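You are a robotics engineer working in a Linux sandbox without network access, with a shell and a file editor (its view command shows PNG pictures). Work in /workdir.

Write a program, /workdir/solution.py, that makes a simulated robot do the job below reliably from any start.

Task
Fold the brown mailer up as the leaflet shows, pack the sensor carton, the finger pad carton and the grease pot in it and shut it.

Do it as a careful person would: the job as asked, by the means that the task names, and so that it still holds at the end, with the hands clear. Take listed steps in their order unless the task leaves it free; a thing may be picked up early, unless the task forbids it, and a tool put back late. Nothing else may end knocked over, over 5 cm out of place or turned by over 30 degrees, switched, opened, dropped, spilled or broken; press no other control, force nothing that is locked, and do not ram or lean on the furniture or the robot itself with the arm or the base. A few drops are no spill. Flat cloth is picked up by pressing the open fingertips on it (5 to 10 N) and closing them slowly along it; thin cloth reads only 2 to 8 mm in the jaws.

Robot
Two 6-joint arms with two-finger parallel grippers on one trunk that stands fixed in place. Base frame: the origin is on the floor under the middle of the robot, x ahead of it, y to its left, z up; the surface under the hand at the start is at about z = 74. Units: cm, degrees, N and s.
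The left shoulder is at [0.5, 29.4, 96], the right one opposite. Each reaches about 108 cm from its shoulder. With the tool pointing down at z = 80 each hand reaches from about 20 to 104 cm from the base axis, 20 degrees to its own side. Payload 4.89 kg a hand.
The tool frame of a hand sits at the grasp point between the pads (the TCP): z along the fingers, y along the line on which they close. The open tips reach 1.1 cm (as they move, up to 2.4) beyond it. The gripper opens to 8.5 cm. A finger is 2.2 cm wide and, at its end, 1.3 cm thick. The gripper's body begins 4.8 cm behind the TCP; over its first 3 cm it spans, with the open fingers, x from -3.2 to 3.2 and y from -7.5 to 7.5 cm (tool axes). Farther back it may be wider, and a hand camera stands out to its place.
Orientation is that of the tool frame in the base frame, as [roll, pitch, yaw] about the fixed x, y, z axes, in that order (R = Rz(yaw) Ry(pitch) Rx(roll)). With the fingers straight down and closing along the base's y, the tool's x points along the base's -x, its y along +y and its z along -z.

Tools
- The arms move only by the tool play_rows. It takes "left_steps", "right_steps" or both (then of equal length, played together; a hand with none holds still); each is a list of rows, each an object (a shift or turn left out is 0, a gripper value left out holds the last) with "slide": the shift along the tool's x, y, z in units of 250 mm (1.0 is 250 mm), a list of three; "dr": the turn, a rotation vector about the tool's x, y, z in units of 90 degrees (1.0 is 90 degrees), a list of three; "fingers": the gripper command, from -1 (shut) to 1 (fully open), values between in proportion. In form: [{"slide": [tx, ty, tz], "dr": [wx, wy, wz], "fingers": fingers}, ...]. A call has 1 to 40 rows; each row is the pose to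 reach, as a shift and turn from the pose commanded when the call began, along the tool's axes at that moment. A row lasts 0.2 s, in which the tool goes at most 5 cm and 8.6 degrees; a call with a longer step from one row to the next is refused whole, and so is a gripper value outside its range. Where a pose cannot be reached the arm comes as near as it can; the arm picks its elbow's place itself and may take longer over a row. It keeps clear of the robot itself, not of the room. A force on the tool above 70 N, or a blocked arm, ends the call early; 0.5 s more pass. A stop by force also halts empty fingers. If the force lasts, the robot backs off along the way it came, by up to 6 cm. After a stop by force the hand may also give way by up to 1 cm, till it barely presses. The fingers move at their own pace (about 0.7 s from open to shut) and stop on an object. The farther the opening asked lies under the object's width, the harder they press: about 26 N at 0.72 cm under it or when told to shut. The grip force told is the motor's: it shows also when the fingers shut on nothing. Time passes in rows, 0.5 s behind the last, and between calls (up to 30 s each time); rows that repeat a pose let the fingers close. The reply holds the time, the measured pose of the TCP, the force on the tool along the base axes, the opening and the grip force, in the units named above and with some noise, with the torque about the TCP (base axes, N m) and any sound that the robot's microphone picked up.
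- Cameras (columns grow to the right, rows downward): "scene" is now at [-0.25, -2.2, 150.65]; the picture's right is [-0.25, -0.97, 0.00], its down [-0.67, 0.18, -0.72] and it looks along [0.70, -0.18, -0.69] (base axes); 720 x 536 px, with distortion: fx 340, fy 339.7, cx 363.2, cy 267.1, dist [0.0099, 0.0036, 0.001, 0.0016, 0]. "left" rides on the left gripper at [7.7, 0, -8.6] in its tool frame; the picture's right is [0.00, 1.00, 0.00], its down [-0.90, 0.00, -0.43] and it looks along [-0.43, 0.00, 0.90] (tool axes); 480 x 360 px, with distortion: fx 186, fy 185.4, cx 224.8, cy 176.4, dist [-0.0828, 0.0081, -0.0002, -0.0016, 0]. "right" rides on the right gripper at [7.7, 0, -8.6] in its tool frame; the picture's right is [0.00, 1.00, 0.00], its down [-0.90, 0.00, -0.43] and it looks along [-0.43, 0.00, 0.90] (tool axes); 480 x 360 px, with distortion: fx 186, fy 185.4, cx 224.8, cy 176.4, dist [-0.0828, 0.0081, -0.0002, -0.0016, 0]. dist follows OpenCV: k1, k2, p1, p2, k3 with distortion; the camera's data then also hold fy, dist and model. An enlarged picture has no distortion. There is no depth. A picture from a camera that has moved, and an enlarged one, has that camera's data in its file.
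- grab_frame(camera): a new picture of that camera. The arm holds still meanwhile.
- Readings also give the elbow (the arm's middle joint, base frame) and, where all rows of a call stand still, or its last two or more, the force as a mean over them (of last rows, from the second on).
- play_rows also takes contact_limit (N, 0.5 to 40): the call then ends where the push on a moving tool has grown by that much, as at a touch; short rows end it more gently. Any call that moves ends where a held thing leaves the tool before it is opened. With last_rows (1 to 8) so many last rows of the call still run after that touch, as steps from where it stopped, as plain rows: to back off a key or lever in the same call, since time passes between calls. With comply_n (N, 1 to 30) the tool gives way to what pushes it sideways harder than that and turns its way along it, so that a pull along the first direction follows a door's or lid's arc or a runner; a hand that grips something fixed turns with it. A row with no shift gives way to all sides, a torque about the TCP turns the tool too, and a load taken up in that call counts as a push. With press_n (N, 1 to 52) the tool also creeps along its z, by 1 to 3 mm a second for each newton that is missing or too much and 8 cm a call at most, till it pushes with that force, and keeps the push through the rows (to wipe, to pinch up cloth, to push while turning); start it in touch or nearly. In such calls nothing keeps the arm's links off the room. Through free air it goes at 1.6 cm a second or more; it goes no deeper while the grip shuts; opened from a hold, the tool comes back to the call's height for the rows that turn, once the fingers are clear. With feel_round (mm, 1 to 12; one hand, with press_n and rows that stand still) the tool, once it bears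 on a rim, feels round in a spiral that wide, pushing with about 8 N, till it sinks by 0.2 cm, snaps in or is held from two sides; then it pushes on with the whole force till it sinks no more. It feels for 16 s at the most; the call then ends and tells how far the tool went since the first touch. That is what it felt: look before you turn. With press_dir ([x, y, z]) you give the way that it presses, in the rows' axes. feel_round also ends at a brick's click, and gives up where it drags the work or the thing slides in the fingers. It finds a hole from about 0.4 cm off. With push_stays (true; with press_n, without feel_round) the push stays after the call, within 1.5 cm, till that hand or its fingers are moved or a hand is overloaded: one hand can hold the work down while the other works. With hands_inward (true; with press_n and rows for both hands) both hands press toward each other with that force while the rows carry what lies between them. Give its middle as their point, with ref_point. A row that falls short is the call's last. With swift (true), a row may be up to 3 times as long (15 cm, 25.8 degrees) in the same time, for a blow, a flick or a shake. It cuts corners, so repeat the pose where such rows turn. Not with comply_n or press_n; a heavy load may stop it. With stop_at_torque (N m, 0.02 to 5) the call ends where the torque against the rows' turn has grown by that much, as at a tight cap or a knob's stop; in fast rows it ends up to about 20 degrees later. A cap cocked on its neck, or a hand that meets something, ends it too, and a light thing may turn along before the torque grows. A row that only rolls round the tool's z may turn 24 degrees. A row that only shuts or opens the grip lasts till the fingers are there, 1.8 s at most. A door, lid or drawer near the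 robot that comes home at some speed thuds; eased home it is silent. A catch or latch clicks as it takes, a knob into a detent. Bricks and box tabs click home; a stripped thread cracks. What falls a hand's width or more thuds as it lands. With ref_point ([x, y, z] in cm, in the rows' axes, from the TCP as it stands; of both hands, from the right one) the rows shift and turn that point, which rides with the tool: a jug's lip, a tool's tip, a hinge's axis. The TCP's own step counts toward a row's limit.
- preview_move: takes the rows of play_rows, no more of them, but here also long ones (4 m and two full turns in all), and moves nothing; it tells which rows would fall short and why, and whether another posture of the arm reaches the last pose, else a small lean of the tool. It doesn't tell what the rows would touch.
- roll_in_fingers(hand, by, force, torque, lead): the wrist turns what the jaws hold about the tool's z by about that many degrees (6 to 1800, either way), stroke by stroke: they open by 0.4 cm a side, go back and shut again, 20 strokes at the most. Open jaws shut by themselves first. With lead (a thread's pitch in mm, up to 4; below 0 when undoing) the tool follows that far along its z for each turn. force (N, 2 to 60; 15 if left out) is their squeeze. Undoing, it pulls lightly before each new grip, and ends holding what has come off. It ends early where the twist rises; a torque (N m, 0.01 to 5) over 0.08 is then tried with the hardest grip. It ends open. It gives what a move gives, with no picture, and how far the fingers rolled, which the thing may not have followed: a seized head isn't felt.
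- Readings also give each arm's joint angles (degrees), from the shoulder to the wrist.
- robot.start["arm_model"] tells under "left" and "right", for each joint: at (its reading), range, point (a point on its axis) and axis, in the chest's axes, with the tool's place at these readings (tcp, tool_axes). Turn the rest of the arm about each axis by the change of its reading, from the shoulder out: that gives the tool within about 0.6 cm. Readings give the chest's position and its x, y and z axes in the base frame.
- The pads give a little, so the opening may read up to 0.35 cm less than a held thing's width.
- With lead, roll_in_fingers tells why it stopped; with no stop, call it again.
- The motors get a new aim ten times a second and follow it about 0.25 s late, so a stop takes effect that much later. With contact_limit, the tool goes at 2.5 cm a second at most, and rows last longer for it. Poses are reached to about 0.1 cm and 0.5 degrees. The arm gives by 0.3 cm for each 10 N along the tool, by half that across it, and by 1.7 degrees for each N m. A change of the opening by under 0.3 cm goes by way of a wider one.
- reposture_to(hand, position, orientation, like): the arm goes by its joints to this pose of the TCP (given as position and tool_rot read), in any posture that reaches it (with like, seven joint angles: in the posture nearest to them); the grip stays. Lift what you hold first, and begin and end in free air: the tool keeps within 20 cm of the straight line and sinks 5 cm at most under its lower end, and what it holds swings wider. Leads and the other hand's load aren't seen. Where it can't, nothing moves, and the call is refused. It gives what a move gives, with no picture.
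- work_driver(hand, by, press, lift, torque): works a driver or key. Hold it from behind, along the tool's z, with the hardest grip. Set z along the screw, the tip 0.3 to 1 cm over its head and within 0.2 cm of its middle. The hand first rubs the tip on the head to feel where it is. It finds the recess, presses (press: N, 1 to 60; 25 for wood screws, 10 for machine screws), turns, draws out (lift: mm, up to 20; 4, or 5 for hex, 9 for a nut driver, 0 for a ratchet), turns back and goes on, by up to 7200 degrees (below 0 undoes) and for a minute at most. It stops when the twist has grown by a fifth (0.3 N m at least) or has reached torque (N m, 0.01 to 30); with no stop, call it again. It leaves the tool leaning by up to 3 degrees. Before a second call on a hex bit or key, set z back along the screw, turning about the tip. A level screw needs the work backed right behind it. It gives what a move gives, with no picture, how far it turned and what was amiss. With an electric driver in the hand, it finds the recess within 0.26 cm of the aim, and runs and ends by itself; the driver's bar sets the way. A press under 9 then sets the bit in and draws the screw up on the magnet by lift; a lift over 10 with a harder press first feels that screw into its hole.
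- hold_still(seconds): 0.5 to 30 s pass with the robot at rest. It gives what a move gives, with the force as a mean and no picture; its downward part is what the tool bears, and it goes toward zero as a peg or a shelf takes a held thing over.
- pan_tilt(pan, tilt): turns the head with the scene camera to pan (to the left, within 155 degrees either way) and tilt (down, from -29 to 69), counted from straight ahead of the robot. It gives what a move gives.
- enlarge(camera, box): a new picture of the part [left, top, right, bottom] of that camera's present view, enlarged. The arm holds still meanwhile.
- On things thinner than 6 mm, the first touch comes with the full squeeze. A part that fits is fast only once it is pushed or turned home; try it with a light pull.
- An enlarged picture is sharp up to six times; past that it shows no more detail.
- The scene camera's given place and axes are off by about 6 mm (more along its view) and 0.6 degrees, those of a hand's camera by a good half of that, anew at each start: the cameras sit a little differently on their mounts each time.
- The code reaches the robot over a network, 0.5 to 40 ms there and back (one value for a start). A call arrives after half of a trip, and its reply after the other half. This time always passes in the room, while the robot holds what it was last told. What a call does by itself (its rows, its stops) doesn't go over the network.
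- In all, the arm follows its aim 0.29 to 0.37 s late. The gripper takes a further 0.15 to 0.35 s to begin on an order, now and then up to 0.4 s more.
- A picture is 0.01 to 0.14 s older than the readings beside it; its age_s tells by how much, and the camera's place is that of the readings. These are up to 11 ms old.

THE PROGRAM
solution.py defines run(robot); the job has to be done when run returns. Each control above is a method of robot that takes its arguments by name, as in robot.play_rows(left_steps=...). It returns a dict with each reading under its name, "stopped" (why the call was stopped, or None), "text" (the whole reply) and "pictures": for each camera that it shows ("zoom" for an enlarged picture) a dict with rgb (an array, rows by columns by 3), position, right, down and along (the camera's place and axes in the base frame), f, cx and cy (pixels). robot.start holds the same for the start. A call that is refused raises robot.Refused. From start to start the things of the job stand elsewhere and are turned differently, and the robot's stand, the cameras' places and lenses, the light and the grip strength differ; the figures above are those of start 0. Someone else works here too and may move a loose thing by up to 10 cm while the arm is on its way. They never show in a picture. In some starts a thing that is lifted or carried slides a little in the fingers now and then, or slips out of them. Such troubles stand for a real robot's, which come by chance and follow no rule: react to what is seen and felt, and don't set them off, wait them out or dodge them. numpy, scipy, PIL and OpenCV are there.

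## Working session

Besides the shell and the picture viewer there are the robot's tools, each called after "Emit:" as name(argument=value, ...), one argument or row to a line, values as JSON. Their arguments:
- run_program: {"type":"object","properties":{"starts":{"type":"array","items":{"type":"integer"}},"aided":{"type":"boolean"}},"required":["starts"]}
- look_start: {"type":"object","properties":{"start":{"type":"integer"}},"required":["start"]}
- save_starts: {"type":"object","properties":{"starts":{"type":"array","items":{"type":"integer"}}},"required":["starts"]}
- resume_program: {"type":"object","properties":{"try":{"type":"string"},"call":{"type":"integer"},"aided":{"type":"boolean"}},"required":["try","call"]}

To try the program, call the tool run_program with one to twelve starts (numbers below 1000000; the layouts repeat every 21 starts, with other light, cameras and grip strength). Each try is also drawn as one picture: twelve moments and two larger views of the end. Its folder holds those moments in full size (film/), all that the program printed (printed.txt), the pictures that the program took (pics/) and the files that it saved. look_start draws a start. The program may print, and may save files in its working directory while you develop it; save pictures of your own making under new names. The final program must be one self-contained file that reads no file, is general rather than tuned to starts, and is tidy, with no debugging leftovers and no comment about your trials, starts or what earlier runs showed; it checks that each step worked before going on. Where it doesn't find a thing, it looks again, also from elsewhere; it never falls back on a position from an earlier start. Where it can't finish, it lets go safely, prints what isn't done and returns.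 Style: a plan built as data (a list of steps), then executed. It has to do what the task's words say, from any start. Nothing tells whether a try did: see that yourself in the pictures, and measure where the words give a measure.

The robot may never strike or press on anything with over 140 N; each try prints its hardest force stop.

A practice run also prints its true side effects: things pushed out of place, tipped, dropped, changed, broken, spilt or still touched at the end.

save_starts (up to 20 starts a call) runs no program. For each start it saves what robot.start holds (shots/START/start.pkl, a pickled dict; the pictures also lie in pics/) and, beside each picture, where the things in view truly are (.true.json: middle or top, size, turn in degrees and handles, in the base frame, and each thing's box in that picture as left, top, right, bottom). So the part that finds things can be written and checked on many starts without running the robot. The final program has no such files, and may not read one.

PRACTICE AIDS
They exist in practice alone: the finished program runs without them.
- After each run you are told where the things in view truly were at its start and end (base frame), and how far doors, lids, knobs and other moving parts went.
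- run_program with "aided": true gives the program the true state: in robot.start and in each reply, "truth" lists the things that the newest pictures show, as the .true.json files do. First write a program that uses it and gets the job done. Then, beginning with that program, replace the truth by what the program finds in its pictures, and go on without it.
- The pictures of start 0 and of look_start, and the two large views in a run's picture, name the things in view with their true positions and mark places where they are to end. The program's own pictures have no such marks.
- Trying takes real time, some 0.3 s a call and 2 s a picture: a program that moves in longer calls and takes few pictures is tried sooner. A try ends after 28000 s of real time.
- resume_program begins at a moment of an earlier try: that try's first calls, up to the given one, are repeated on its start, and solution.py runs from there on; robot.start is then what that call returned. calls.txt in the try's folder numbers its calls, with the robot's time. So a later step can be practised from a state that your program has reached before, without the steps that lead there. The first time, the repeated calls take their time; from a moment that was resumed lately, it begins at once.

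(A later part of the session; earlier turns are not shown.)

```bash
cd /workdir && cat dev/kin.py dev/model.py dev/e7.py dev/e10.py dev/e11.py dev/t6.py
```

```text
SIDE = {'left': 1., 'right': -1.}
def arm_links(h, p, R):
    """Joint places of an arm for a tool pose: (reach to spare in cm, wrist roll, wrist bend, points)"""
    s = SIDE[h]; B = np.array([6., 42. * s, 96.]); z = R[:, 2]
    W = p - 24.2 * z; d = W - B; rho = math.hypot(d[0], d[1])
    th = math.atan2(d[1], d[0]) + s * math.asin(min(1., 13.4 / rho))
    r = np.array([math.cos(th), math.sin(th), 0.]); n = np.array([-r[1], r[0], 0.])
    a6 = np.cross(z, n); bend = np.linalg.norm(a6); a6 /= bend
    W2 = W - 10 * a6; W1 = W2 + s * 12.7 * n
    x, y = (W1 - B) @ r, W1[2] - B[2]; D = math.hypot(x, y)
    lift = math.atan2(y, x) + math.acos(np.clip((42.5 ** 2 + D * D - 39.2 ** 2) / (85 * D), -1, 1))
    E = B + 42.5 * (r * math.cos(lift) + Z * math.sin(lift)) - s * .7 * n
    roll = s * math.degrees(math.atan2(np.cross(-a6, R[:, 0]) @ -z, -a6 @ R[:, 0]))
    fore = math.atan2(W1[2] - E[2], (W1 - E) @ r)
    j5 = math.degrees(math.atan2(a6[2], a6 @ r) - fore) + 90
    return dict(spare=81.7 - D, roll=roll, bend=math.degrees(math.asin(min(1., bend))), j5=j5, B=B, E=E, W1=W1, W2=W2, W=W, n=n * s, a6=a6)
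def hand_balls(o):
    t = tip_len(o); w = o / 2
    b = [(0, 0, -8.5, 3.9), (0, 0, -5.5, 2.2), (7.7, 0, -9.3, 2.4), (7.7, 1., -9.3, 2.2), (7.7, -1., -9.3, 2.2), (5, 0, -11, 1.6), (-4.2, 0, -7.8, 2.), (-4.2, 0, -10, 2.)]
    for s in (1, -1):
        b += [(0, s * (w + .5), t - 1., 1.2), (0, s * (w + .6), t - 2.8, 1.3), (0, s * (w + 1.6), t - 5., 1.7), (0, s * 5.9, -3., 1.7), (0, s * 5.9, -5.3, 1.7), (0, s * 5.6, -7.3, 1.7), (0, s * (w / 2 + 1), -4., 2.)]
    return np.array(b, float)
def arm_balls(h, p, R, o):
    k = arm_links(h, p, R); out = []
    for a, b, rad, n in [(k['B'] - 13.8 * k['n'], k['E'] - 13.1 * k['n'], 5.8, 8), (k['E'] - 13.1 * k['n'], k['E'], 5.8, 3), (k['E'], k['W1'], 4.4, 10), (k['W1'] + 2 * k['n'], k['W2'], 4.4, 5), (k['W2'] - 2.5 * k['a6'], k['W'], 4.4, 5), (k['W'] - 2.5 * R[:, 2], p - 11 * R[:, 2], 4.3, 6)]:
        out.append(np.column_stack([np.linspace(a, b, n), np.full(n, rad)]))
    hb = hand_balls(o)
    out.append(np.column_stack([p + hb[:, :3] @ R.T, hb[:, 3]]))
    return np.vstack(out), k
def gap(A, B):
    return float((np.linalg.norm(A[:, None, :3] - B[None, :, :3], axis=2) - A[:, None, 3] - B[None, :, 3]).min())
def check(b, paths):
    n = max(len(v) for v in paths.values()); o = dict(b.open); worst = dict(gap=99, spare=99, roll=0); prev = {}
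    for i in range(n):
        balls = {}
        for h in HANDS:
            v = paths.get(h); p, R, oo = v[min(i, len(v) - 1)] if v else (*b.cmd[h], None)
            if oo is not None: o[h] = oo
            balls[h], k = arm_balls(h, p, R, o[h])
            if v:
                worst['spare'] = min(worst['spare'], k['spare']); worst['roll'] = max(worst['roll'], abs(k['roll']), 999 if abs(k['roll'] - prev.get(h, k['roll'])) > 90 else 0); prev[h] = k['roll']
        worst['gap'] = min(worst['gap'], gap(balls['left'], balls['right']))
    return worst

def _mirror(half): return half + [(-u, v) for u, v in half[::-1]]
EAR = [(8.85, 5.3), (13.15, 5.3), (13.55, 5.75), (13.55, 8.5), (11.05, 10.0), (8.85, 10.15)]
WING = [(8.27, 10.6), (9.5, 11.0), (10.5, 11.85), (11.9, 13.6), (12.7, 15.0), (12.7, 18.45), (8.27, 20.0)]
# name: parent, a point of the crease, its axis, outline on the flat blank
PANELS = {
    'base': (None, None, None, _mirror([(9.08, -5.1), (9.08, 5.1)])),
    'front wall': ('base', (0, -5.1), (-1, 0), _mirror([(8.85, -5.1), (8.85, -10.3), (1.1, -10.3), (.8, -9.5), (.01, -9.2)])),
    'back wall': ('base', (0, 5.1), (1, 0), _mirror([(8.85, 5.1), (8.85, 10.28)])),
    'lid': ('back wall', (0, 10.28), (1, 0), _mirror([(8.27, 10.28), (8.27, 20.25)])),
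    'tuck flap': ('lid', (0, 20.25), (1, 0), _mirror([(7.9, 20.25), (7.9, 22.9), (7.6, 24.0), (6.8, 24.8), (5.7, 25.1)])),
}
for _h, _s in (('left', -1), ('right', 1)):
    for _n, _p, _u, _o in (('front ear', 'front wall', 8.85, [(u, -v) for u, v in EAR]), ('back ear', 'back wall', 8.85, EAR), ('lid wing', 'lid', 8.27, WING),
                           ('outer wall', 'base', 9.08, [(9.08, -5.22), (14.28, -5.22), (14.28, 5.22), (9.08, 5.22)]),
                           ('wall top', _h + ' outer wall', 14.28, [(14.28, -4.95), (14.76, -4.95), (14.76, 4.95), (14.28, 4.95)]),
                           ('inner wall', _h + ' wall top', 14.76, [(14.76, -4.95), (19.85, -4.63), (19.85, 4.63), (14.76, 4.95)])):
        PANELS[f'{_h} {_n}'] = (_p, (_s * _u, 0), (0, -_s), [(_s * u, v) for u, v in _o])
def panel_poses(ang):
    out = {}
    for name, (parent, pt, ax, _) in PANELS.items():
        if parent is None: out[name] = (np.eye(3), np.zeros(3)); continue
        R0, t0 = out[parent]; q = np.array([*pt, .075]); R = rotv([*ax, 0], ang.get(name, 0.))
        out[name] = (R0 @ R, R0 @ (q - R @ q) + t0)
    return out
def panel_polys(ang):
    return {n: np.array([(u, v, .075) for u, v in PANELS[n][3]]) @ R.T + t for n, (R, t) in panel_poses(ang).items()}
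def run(robot):
    b=Bot(robot); F=b.mailer()
    transit(b,F,25,left=aside(-1)); drag(b,F,'right',(64,-16),-105); transit(b,F,12,right=aside(1)); b.note(robot.grab_frame(camera='scene')); F=b.mailer()
    back_wall(b,F,1); F=b.mailer()
    front_wall(b,F,1); let_go(b,'left')
    F=swap(b,F,1,side_holder(1)); ears(b,F,1)
    transit(b,F,8,right=aside(1))
    F=swap(b,F,-1,side_holder(-1)); ears(b,F,-1); look(b,F,'b'); let_go(b,'right')
    F=swap(b,F,-1,holder(-1),(-4,0,0))
    side_wall(b,b.mailer(),-1); look(b,F,'c')
def run(robot):
    b=Bot(robot); b.note(robot.grab_frame(camera='scene')); F=b.mailer(); R=attitude(FRONT)
    b.open['right']=0.
    transit(b,F,9,left=aside(-1))
    F=swap(b,F,1,holder(1),(4,0,0))
    side_wall(b,b.mailer(),1); let_go(b,'left')
    transit(b,F,9,right=aside(1)); transit(b,F,9,left=raised(rim_holder(-1),6.5)); look(b,F,'a'); F=b.mailer()
    hold_down(b,'left',n=30); F=b.mailer(); show(b,F,'held')
    t=b.truth; lid=86+t['lid']['now'] if 'lid' in t else 48; tk=20
    take_lid(b,F,1,lid,tk); let_go(b,'left')
    wing(b,F,-1); look(b,F,'b')
    hand_over(b,F,-1)
    wing(b,F,1)
    hand_over(b,F,1); transit(b,F,9,left=raised(rim_holder(-1),6.5)); hold_down(b,'left',n=30); show(b,F,'held'); look(b,F,'c')
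    bend_tuck(b,F,1); look(b,F,'d'); F=b.mailer()
    shut(b,F,1,86+t['lid']['now'] if 'lid' in t else 50); dwell(b,8); let_go(b,'right'); let_go(b,'left')
    transit(b,F,12,right=aside(1),left=aside(-1)); look(b,F,'e'); dwell(b,10); show(b,F,'end')
def run(robot):
    b=Bot(robot); b.note(robot.grab_frame(camera='scene')); F=b.mailer(); b.open['left']=0.; show(b,F,'start')
    shut(b,F,1,70); dwell(b,8); show(b,F,'dwelt'); look(b,F,'d'); let_go(b,'right'); show(b,F,'let go'); let_go(b,'left')
    transit(b,F,20,right=aside(1),left=aside(-1)); look(b,F,'e'); dwell(b,10); show(b,F,'end'); dwell(b,30); show(b,F,'end')
import pickle
class Rec(Bot):
    def __init__(s):
        s.rows=[]; s.cmd={h:aside(k)[:2] for k,h in HAND.items()}; s.open={h:0. for h in HANDS}; s.r=s; s.tag=''
        s.last={'left_opening':0,'right_opening':0}
    def __getattr__(s,n): return lambda *a,**k: {}
    def note(s,r): return r
    def pose(s,h): return s.cmd[h]
    def force(s,h): return np.array([0,0,0.])
    def mailer(s): return (np.zeros(3),np.eye(3))
    def play(s,paths,**k):
        n=max(map(len,paths.values()))
        for i in range(n):
            for h,v in paths.items():
                p,R,o=v[min(i,len(v)-1)]; s.cmd[h]=(p,R)
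                if o is not None: s.open[h]=o
            s.rows.append((s.tag,{h:(*s.cmd[h],s.open[h]) for h in HANDS}))
        return {'stopped':None}
def show(*a): pass
def touch(b,h,*a,**k):
    p,R=b.cmd[h]; b.go(**{h:[(p-Z*1.3,R)]})
b=Rec(); F=b.mailer(); s=1; N,Fa=HAND[s],HAND[-s]
b.tag='back'; back_wall(b,F,s); b.tag='front'; front_wall(b,F,s); let_go(b,Fa)
b.tag='earsN'; swap(b,F,s,side_holder(s)); ears(b,F,s); transit(b,F,8,**{N:aside(s)})
b.tag='earsF'; swap(b,F,-s,side_holder(-s)); ears(b,F,-s); let_go(b,N)
b.tag='sideF'; swap(b,F,-s,holder(-s)); side_wall(b,F,-s); transit(b,F,9,**{Fa:aside(-s)})
b.tag='sideN'; swap(b,F,s,holder(s)); side_wall(b,F,s); let_go(b,Fa); transit(b,F,9,**{N:aside(s)}); transit(b,F,9,**{Fa:raised(rim_holder(-s),6.5)})
b.tag='lid'; take_lid(b,F,s,48,20); b.tag='wingF'; wing(b,F,-s); hand_over(b,F,-s); b.tag='wingN'; wing(b,F,s); hand_over(b,F,s); transit(b,F,9,**{Fa:raised(rim_holder(-s),6.5)})
b.tag='tuck'; bend_tuck(b,F,s); b.tag='shut'; shut(b,F,s,70)
rows=[r for i,r in enumerate(b.rows) if i==0 or any(np.linalg.norm(r[1][h][0]-b.rows[i-1][1][h][0])>.3 for h in HANDS)][::3]; print(len(rows))
def ev(x,y,yaw):
    G=(np.array([x,y,74.]),rotv(Z,yaw)); w=[(99,''),(0,''),(99,''),(99,''),(999,'')]
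    for tag,r in rows:
        B={}
        for h in HANDS:
            p,R,o=place(G,r[h]); B[h],k=arm_balls(h,p,R,o)
            w[0]=min(w[0],(k['spare'],tag+h[0])); w[1]=max(w[1],(abs(k['roll']),tag+h[0])); w[3]=min(w[3],(k['bend'],tag+h[0])); w[4]=min(w[4],(k['W2'][0],tag+h[0]))
        w[2]=min(w[2],(gap(B['left'],B['right']),tag))
    return ' '.join(f'{n} {a:.1f} {t}' for n,(a,t) in zip(('spare','roll','gap','bend','wx'),w))
for c in [(64,-16,-105),(64,-16,-120),(64,-16,-90),(68,-16,-105),(60,-24,-105),(60,-24,-120),(54,-26,-105),(50,-22,-90),(50,-28,-90),(50,-28,-105),(56,-26,-90),(60,-26,-90),(62,-26,-100),(45,-24,-90),(70,-8,-105),(60,0,-90)]: print(c,ev(*c))
```

```bash
cd /workdir && cat rect.py bev.py show_true.py mont.py dev/fake.py dev/v1.py; ls shots/10 shots/10/pics; python3 show_true.py 10 | cut -c1-260 | head -50
```

```text
import json,numpy as np,cv2
from PIL import Image
def load(f):
    c=json.load(open(f+'.json')); c['rgb']=np.array(Image.open(f+'.png').convert('RGB')); return c
def proj(c,P):
    d=P-np.array(c['position']); z=d@np.array(c['along']); x=d@np.array(c['right'])/z; y=d@np.array(c['down'])/z
    if c.get('dist') is not None:
        k1,k2,p1,p2,k3=c['dist']; r2=x*x+y*y; g=1+k1*r2+k2*r2**2+k3*r2**3
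        x,y=x*g+2*p1*x*y+p2*(r2+2*x*x), y*g+p1*(r2+2*y*y)+2*p2*x*y
    return np.stack([c['cx']+c['f']*x,c['cy']+c.get('fy',c['f'])*y],-1)
if __name__=='__main__':
    a=np.radians(-122); M=np.array([[np.cos(a),-np.sin(a),0],[np.sin(a),np.cos(a),0],[0,0,1]]); c0=np.array([66.2,-15.5,74.15])
    S=36
    u=np.arange(-21,21,1/S); v=np.arange(26,-12,-1/S); U,V=np.meshgrid(u,v)
    P=np.stack([U,V,0*U],-1)@M.T+c0
    import glob
    out=np.zeros(U.shape+(3,),np.uint8)
    for f in sorted(glob.glob('runs/003_start10/pics/*zoom.png'))[:6]:
        c=load(f[:-4]); q=proj(c,P).astype(np.float32)
        im=cv2.remap(c['rgb'],q[...,0],q[...,1],cv2.INTER_LINEAR); ok=(q[...,0]>1)&(q[...,0]<718)&(q[...,1]>1)&(q[...,1]<538)
        out[ok]=im[ok]
    Image.fromarray(out).save('rect_raw.png')
    for k in range(-20,21,2): cv2.line(out,((k+21)*S,0),((k+21)*S,out.shape[0]),(0,0,255),1); cv2.putText(out,str(k),((k+21)*S+2,12),0,.45,(255,255,0))
    for k in range(-10,26,2): cv2.line(out,(0,(26-k)*S),(out.shape[1],(26-k)*S),(0,0,255),1); cv2.putText(out,str(k),(2,(26-k)*S-2),0,.45,(255,255,0))
    Image.fromarray(out).save('v.png')
    im=np.array(Image.open('rect_raw.png')).astype(float)
    m=((im[...,0]-im[...,2])>22).astype(np.uint8)
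    cs,_=cv2.findContours(m,cv2.RETR_CCOMP,cv2.CHAIN_APPROX_NONE)
    for c in sorted(cs,key=cv2.contourArea)[::-1][:4]:
        p=cv2.approxPolyDP(c,2.5,True)[:,0]; print([(round(float(x/S-21),2),round(float(26-y/S),2)) for x,y in p])
import numpy as np,cv2,json,glob
from PIL import Image
from rect import load,proj
S=2.5
x=np.arange(140,15,-1/S); y=np.arange(0,150,1/S)
ims=[]
for s in range(21):
    T={}
    for f in glob.glob(f'shots/{s}/pics/*.true.json'):
        for t in json.load(open(f))['things']: T[t['name']]=t
    m=T['brown mailer']; y0=115 if m['centre'][1]>20 else 60
    Y,X=np.meshgrid(y0-y,x); P=np.stack([X,Y,0*X+74],-1)
    c=load(f'shots/{s}/pics/000_scene'); q=proj(c,P).astype(np.float32)
    im=cv2.remap(c['rgb'],q[...,0],q[...,1],cv2.INTER_LINEAR)
    px=lambda p:(int((y0-p[1])*S),int((140-p[0])*S))
    for sy in (42,-42): cv2.circle(im,px((6,sy)),int(92*S),(0,0,255),1)
    out=f"{s}: M {m['centre'][:2]} {m['yaw']:.0f}"
    for n,col in (('sensor carton',(0,0,255)),('finger pad carton',(255,200,0)),('grease pot',(255,0,0))):
        if n in T:
            p=T[n]['centre']; cv2.circle(im,px(p),12,col,1); out+=f" | {n[0]} {p[0]:.0f},{p[1]:.0f} d={min(np.hypot(p[0]-6,p[1]-sy) for sy in (42,-42)):.0f}"
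        else: out+=f' | {n[0]} ?'
    print(out)
    cv2.putText(im,str(s),(5,20),0,.7,(255,0,0),2)
    ims.append(im)
ims+=[ims[0]*0]*4
Image.fromarray(np.vstack([np.hstack(ims[i*5:i*5+5]) for i in range(5)])).save('v.png')
import json,sys,glob
for s in sys.argv[1:]:
    T={}
    for f in glob.glob(f'shots/{s}/pics/*.true.json'):
        for t in json.load(open(f))['things']:
            T[t['name']]=t
    print('==',s)
    for k in sorted(T):
        t=dict(T[k]); t.pop('box',None); t.pop('name'); print(k,t)
import sys
from PIL import Image, ImageDraw
# usage: mont.py out cols width files...
out,cols,w=sys.argv[1],int(sys.argv[2]),int(sys.argv[3]); fs=sys.argv[4:]
ims=[Image.open(f).convert('RGB') for f in fs]
h=max(int(i.size[1]*w/i.size[0]) for i in ims)
o=Image.new('RGB',(w*cols,h*((len(ims)+cols-1)//cols)))
for k,(i,f) in enumerate(zip(ims,fs)):
    i=i.resize((w,int(i.size[1]*w/i.size[0])),Image.LANCZOS); ImageDraw.Draw(i).text((3,3),f.split('/')[-1][:-4],fill=(255,255,0))
    o.paste(i,((k%cols)*w,(k//cols)*h))
o.save(out)
"""dry run of solution.py against a robot that merely follows"""
import sys,json,glob,pickle,numpy as np,os,importlib.util
from scipy.spatial.transform import Rotation as Rot
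s=sys.argv[1]
class Fake:
    class Refused(Exception): pass
    def __init__(me):
        me.start=pickle.load(open(f'/workdir/shots/{s}/start.pkl','rb')); T={}
        for f in glob.glob(f'/workdir/shots/{s}/pics/*.true.json'):
            for t in json.load(open(f))['things']: T[t['name']]=t
        me.start['truth']=list(T.values()); 
        if len(sys.argv)>2:
            x,y,a=map(float,sys.argv[2:5]); me.start['truth']=[dict(name='brown mailer',centre=[x,y,74.1],yaw=a,tilt=0)]
        me.r=dict(me.start); me.r['text']='t:'
        me.r['pictures']=dict(me.r['pictures'],zoom=me.r['pictures']['scene'])
    def play_rows(me,**k):
        me.r=dict(me.r)
        for h in ('left','right'):
            rows=k.get(h+'_steps')
            if not rows: continue
            assert len(rows)<=40
            p=np.array(me.r[h+'_position']); R=Rot.from_euler('xyz',me.r[h+'_tool_rot'],degrees=True)
            a=np.zeros(3); Q=Rot.identity()
            for row in rows:
                q=Rot.from_rotvec(np.array(row['dr'])*np.pi/2)
                assert np.linalg.norm(np.array(row['slide'])-a)*25<=5.001,'long'; assert (Q.inv()*q).magnitude()<=np.radians(8.601),('turn',np.degrees((Q.inv()*q).magnitude()))
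                a=np.array(row['slide']); Q=q
                if 'fingers' in row: me.r[h+'_opening']=(row['fingers']+1)*4.25
            me.r[h+'_position']=(p+R.apply(a*25)).tolist(); me.r[h+'_tool_rot']=(R*Q).as_euler('xyz',degrees=True).tolist()
        me.r['t']+=.5+.2*len(k.get('left_steps') or k['right_steps'])
        return me.r
    def __getattr__(me,n): return lambda **k: me.r
os.makedirs('/tmp/fake',exist_ok=True); os.chdir('/tmp/fake')
spec=importlib.util.spec_from_file_location('sol','/workdir/solution.py'); m=importlib.util.module_from_spec(spec); spec.loader.exec_module(m)
m.run(Fake()); print('dry run ok'); os.system('grep CHECK /tmp/fake/log.txt')
import pickle,glob,json,os
def truth(s):
    T={}
    for f in glob.glob(f'/workdir/shots/{s}/pics/*.true.json'):
        for t in json.load(open(f))['things']: T[t['name']]=t
    return T
import sys; sys.path.insert(0,'/workdir'); from rect import load,proj
for s in sorted(map(int,os.listdir('/workdir/shots'))):
    T=truth(s); m=T['brown mailer']; st_=pickle.load(open(f'/workdir/shots/{s}/start.pkl','rb')); out=f'{s:2d} z={m["centre"][2]} L{np.round(st_["left_position"])} R{np.round(st_["right_position"])}'
    c=load(f'/workdir/shots/{s}/pics/000_scene'); M=rotv(Z,m['yaw'])
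    def col(uv):
        q=proj(c,np.array([[*p,0] for p in uv])@M.T+m['centre']).round().astype(int); q=q[(q[:,0]>=0)&(q[:,0]<720)&(q[:,1]>=0)&(q[:,1]<536)]
        r,g,b=np.median(c['rgb'][q[:,1],q[:,0]],0)+1.
        return f' {g:3.0f} {np.log(r/b):5.2f} {np.log(g/np.sqrt(r*b)):5.2f}'
    out+=' card'+col([(u,v) for u in range(-6,7,2) for v in range(-6,20,2)])+' table'+col([(25*np.cos(a),5+25*np.sin(a)) for a in np.arange(0,6.28,.1)])
    print(out)
print({k:(v if k!='rgb' else v.shape) for k,v in st_['pictures']['left'].items()}); print([k for k in st_])
shots/10:
pics
start.pkl

shots/10/pics:
000_left.json
000_left.png
000_left.true.json
000_right.json
000_right.png
000_right.true.json
000_scene.json
000_scene.png
000_scene.true.json
== 10
brown mailer {'centre': [66.2, -15.5, 74.1], 'size': [18.1, 10.2, 0.2], 'yaw': -122.0, 'tilt': 0, 'foot_top_z': [74.0, 74.2]}
brown mailer back wall {'centre': [72.7, -19.6, 74.1], 'moves': 'turns', 'axis': [-0.53, -0.85, 0.0], 'pivot': [70.5, -18.2, 74.1], 'now': -0.0, 'shut_open': [90.0, 0.0]}
brown mailer front wall {'centre': [59.7, -11.4, 74.1], 'moves': 'turns', 'axis': [0.53, 0.85, 0.0], 'pivot': [61.9, -12.8, 74.1], 'now': 0.0, 'shut_open': [90.0, 0.0]}
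brown mailer inside {'top': [66.5, -15.7, 74.2], 'size': [14.2, 7.6], 'yaw': -122.0}
brown mailer left front ear {'centre': [65.6, -2.2, 74.1], 'handles': [[66.9, -0.9, 74.1]], 'moves': 'turns', 'axis': [0.85, -0.53, 0.0], 'pivot': [64.3, -3.9, 74.1], 'now': -0.0, 'shut_open': [90.0, 0.0]}
brown mailer lid {'centre': [79.1, -23.6, 74.1], 'moves': 'turns', 'axis': [-0.53, -0.85, 0.0], 'pivot': [74.9, -21.0, 74.1], 'now': -0.0, 'shut_open': [90.0, 0.0]}
brown mailer right back ear {'centre': [66.7, -28.9, 74.1], 'handles': [[65.5, -30.1, 74.1]], 'moves': 'turns', 'axis': [-0.85, 0.53, 0.0], 'pivot': [68.1, -27.1, 74.1], 'now': 0.0, 'shut_open': [90.0, 0.0]}
brown mailer right front ear {'centre': [53.9, -20.9, 74.1], 'handles': [[53.4, -22.5, 74.1]], 'moves': 'turns', 'axis': [-0.85, 0.53, 0.0], 'pivot': [54.9, -18.9, 74.1], 'now': -0.0, 'shut_open': [90.0, 0.0]}
brown mailer right inner wall {'centre': [57.0, -30.2, 74.1], 'handles': [[56.1, -31.7, 74.1]], 'moves': 'turns', 'axis': [-0.85, 0.53, 0.0], 'pivot': [58.4, -28.0, 74.1], 'now': -0.0, 'shut_open': [90.0, 0.0]}
brown mailer right lid wing {'centre': [73.9, -32.3, 74.1], 'handles': [[73.9, -34.3, 74.1]], 'moves': 'turns', 'axis': [-0.85, 0.53, 0.0], 'pivot': [74.7, -30.6, 74.1], 'now': 0.0, 'shut_open': [90.0, 0.0]}
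brown mailer right outer wall {'centre': [60.0, -25.4, 74.1], 'moves': 'turns', 'axis': [-0.85, 0.53, 0.0], 'pivot': [61.4, -23.2, 74.1], 'now': -0.0, 'shut_open': [90.0, 0.0]}
brown mailer right wall top {'centre': [58.5, -27.8, 74.1], 'moves': 'turns', 'axis': [-0.85, 0.53, 0.0], 'pivot': [58.6, -27.6, 74.1], 'now': -0.0, 'shut_open': [90.0, 0.0]}
brown mailer tuck flap {'centre': [85.3, -27.5, 74.1], 'handles': [[86.6, -28.3, 74.1]], 'moves': 'turns', 'axis': [-0.53, -0.85, 0.0], 'pivot': [83.4, -26.3, 74.1], 'now': -0.0, 'shut_open': [90.0, 0.0]}
finger pad carton {'centre': [87.6, 19.1, 75.0], 'size': [3.6, 5.4, 2.0], 'yaw': 163.0, 'tilt': 0, 'foot_top_z': [74.0, 76.0]}
grease pot {'centre': [69.8, -39.6, 75.2], 'size': [4.0, 4.0, 2.4], 'yaw': -21.0, 'tilt': 0, 'foot_top_z': [74.0, 76.4]}
sensor carton {'centre': [94.8, -1.0, 75.1], 'size': [4.0, 6.0, 2.2], 'yaw': -81.0, 'tilt': 0, 'foot_top_z': [74.0, 76.2]}
```

```bash
cd /workdir && python3 mont.py m0.png 5 400 $(for i in 0 1 2 3 4 5 6 7 8 9 10 11 12 13 14 15 16 17 18 19; do ls shots/$i/pics/*scene.png; done)
```

```text
(no output)
```

View /workdir/m0.png

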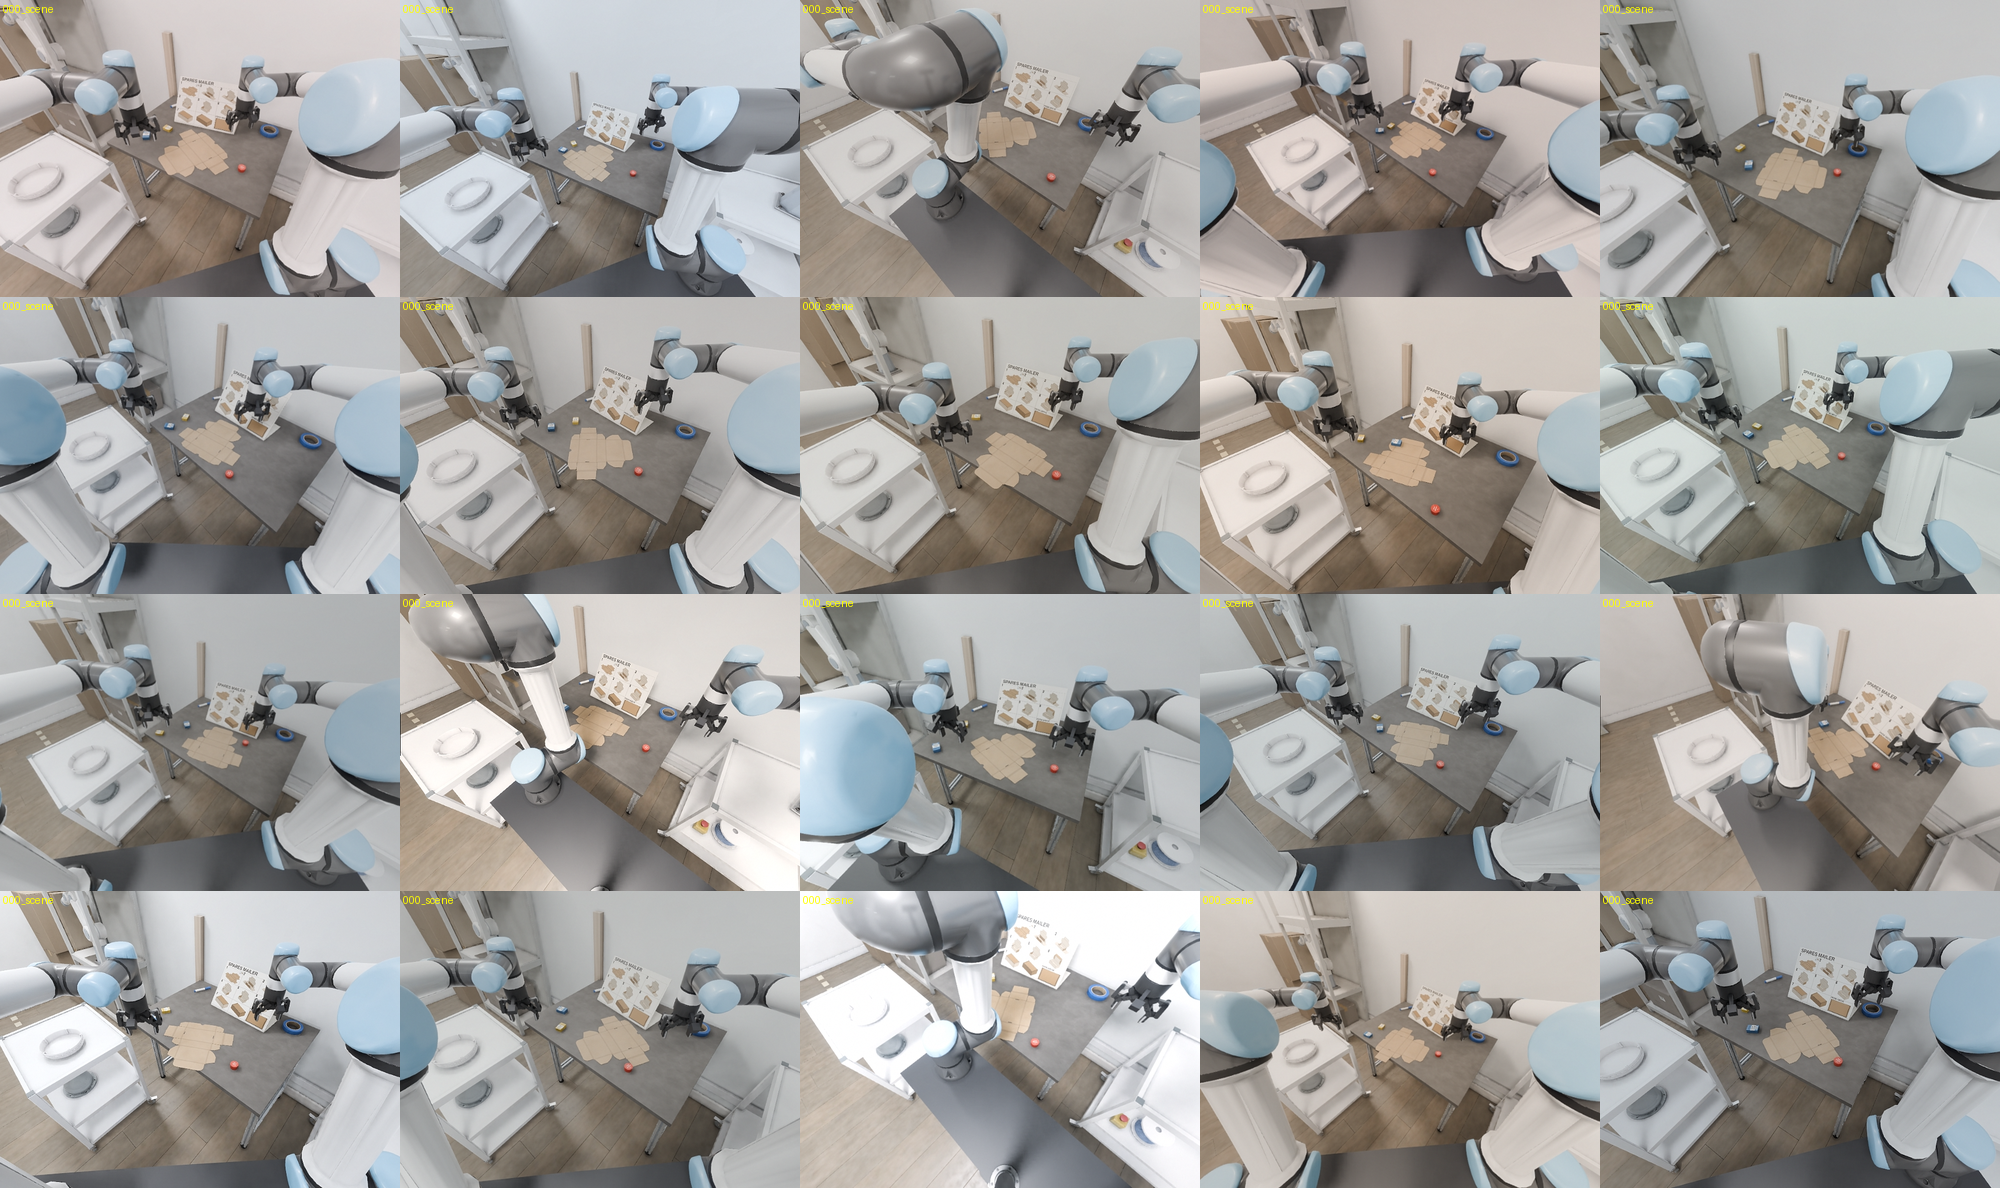

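```bash
cd /workdir && python3 mont.py m1.png 6 320 $(for i in 0 2 4 7 8 10 11 13 14 17 18 19; do ls shots/$i/pics/*left.png shots/$i/pics/*right.png; done); python3 bev.py
```

```text
0: M [76.9, -23.4] 18 | s 97,7 d=97 | f 101,-7 d=101 | g 56,-40 d=51
1: M [79.1, -15.7] -148 | s 98,-3 d=100 | f 104,-12 d=103 | g 59,-44 d=53
2: M [55.7, 56.0] -136 | s 47,75 d=53 | f 60,80 d=66 | g 47,13 d=50
3: M [81.5, -19.0] 43 | s 87,11 d=86 | f 92,2 d=94 | g 47,-21 d=46
4: M [80.6, -10.5] 150 | s 88,6 d=89 | f 106,11 d=105 | g 70,-39 d=64
5: M [71.0, -1.5] -127 | s 86,24 d=82 | f 96,14 d=94 | g 49,-12 d=53
6: M [72.5, -5.3] 172 | s 95,15 d=93 | f 100,-0 d=102 | g 53,-29 d=49
7: M [67.8, -19.6] 39 | s 89,20 d=86 | f 102,0 d=104 | g 49,-34 d=44
8: M [72.0, -1.6] -114 | s 91,-1 d=95 | f 97,22 d=94 | g 44,-16 d=46
9: M [73.3, -17.4] 21 | s 86,16 d=85 | f 94,11 d=93 | g 59,-36 d=53
10: M [66.2, -15.5] -122 | s 95,-1 d=98 | f 88,19 d=85 | g 70,-40 d=64
11: M [60.6, 52.3] 95 | s 55,79 d=61 | f 44,76 d=51 | g 57,17 d=57
12: M [64.6, 37.9] -114 | s 55,72 d=58 | f 82,71 d=81 | g 69,7 d=72
13: M [77.7, -16.5] 70 | s 84,8 d=85 | f 96,11 d=95 | g 52,-25 d=49
14: M [50.6, 44.7] -107 | s 64,62 d=61 | f 41,74 d=47 | g 61,19 d=59
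15: M [82.4, -3.2] 74 | s 100,22 d=96 | f 107,18 d=104 | g 58,-20 d=57
16: M [78.5, -18.4] 18 | s 106,16 d=103 | f 89,16 d=87 | g 57,-18 d=57
17: M [49.6, 46.0] 27 | s 47,82 d=57 | f 61,74 d=63 | g 40,24 d=38
18: M [83.6, -2.5] 146 | s 93,19 d=90 | f 103,8 d=103 | g 69,-31 d=64
19: M [71.7, -23.9] 14 | s 82,6 d=84 | f 100,8 d=100 | g 50,-31 d=46
20: M [64.6, -10.8] -139 | s 92,12 d=91 | f 89,-2 d=92 | g 62,-35 d=57
```

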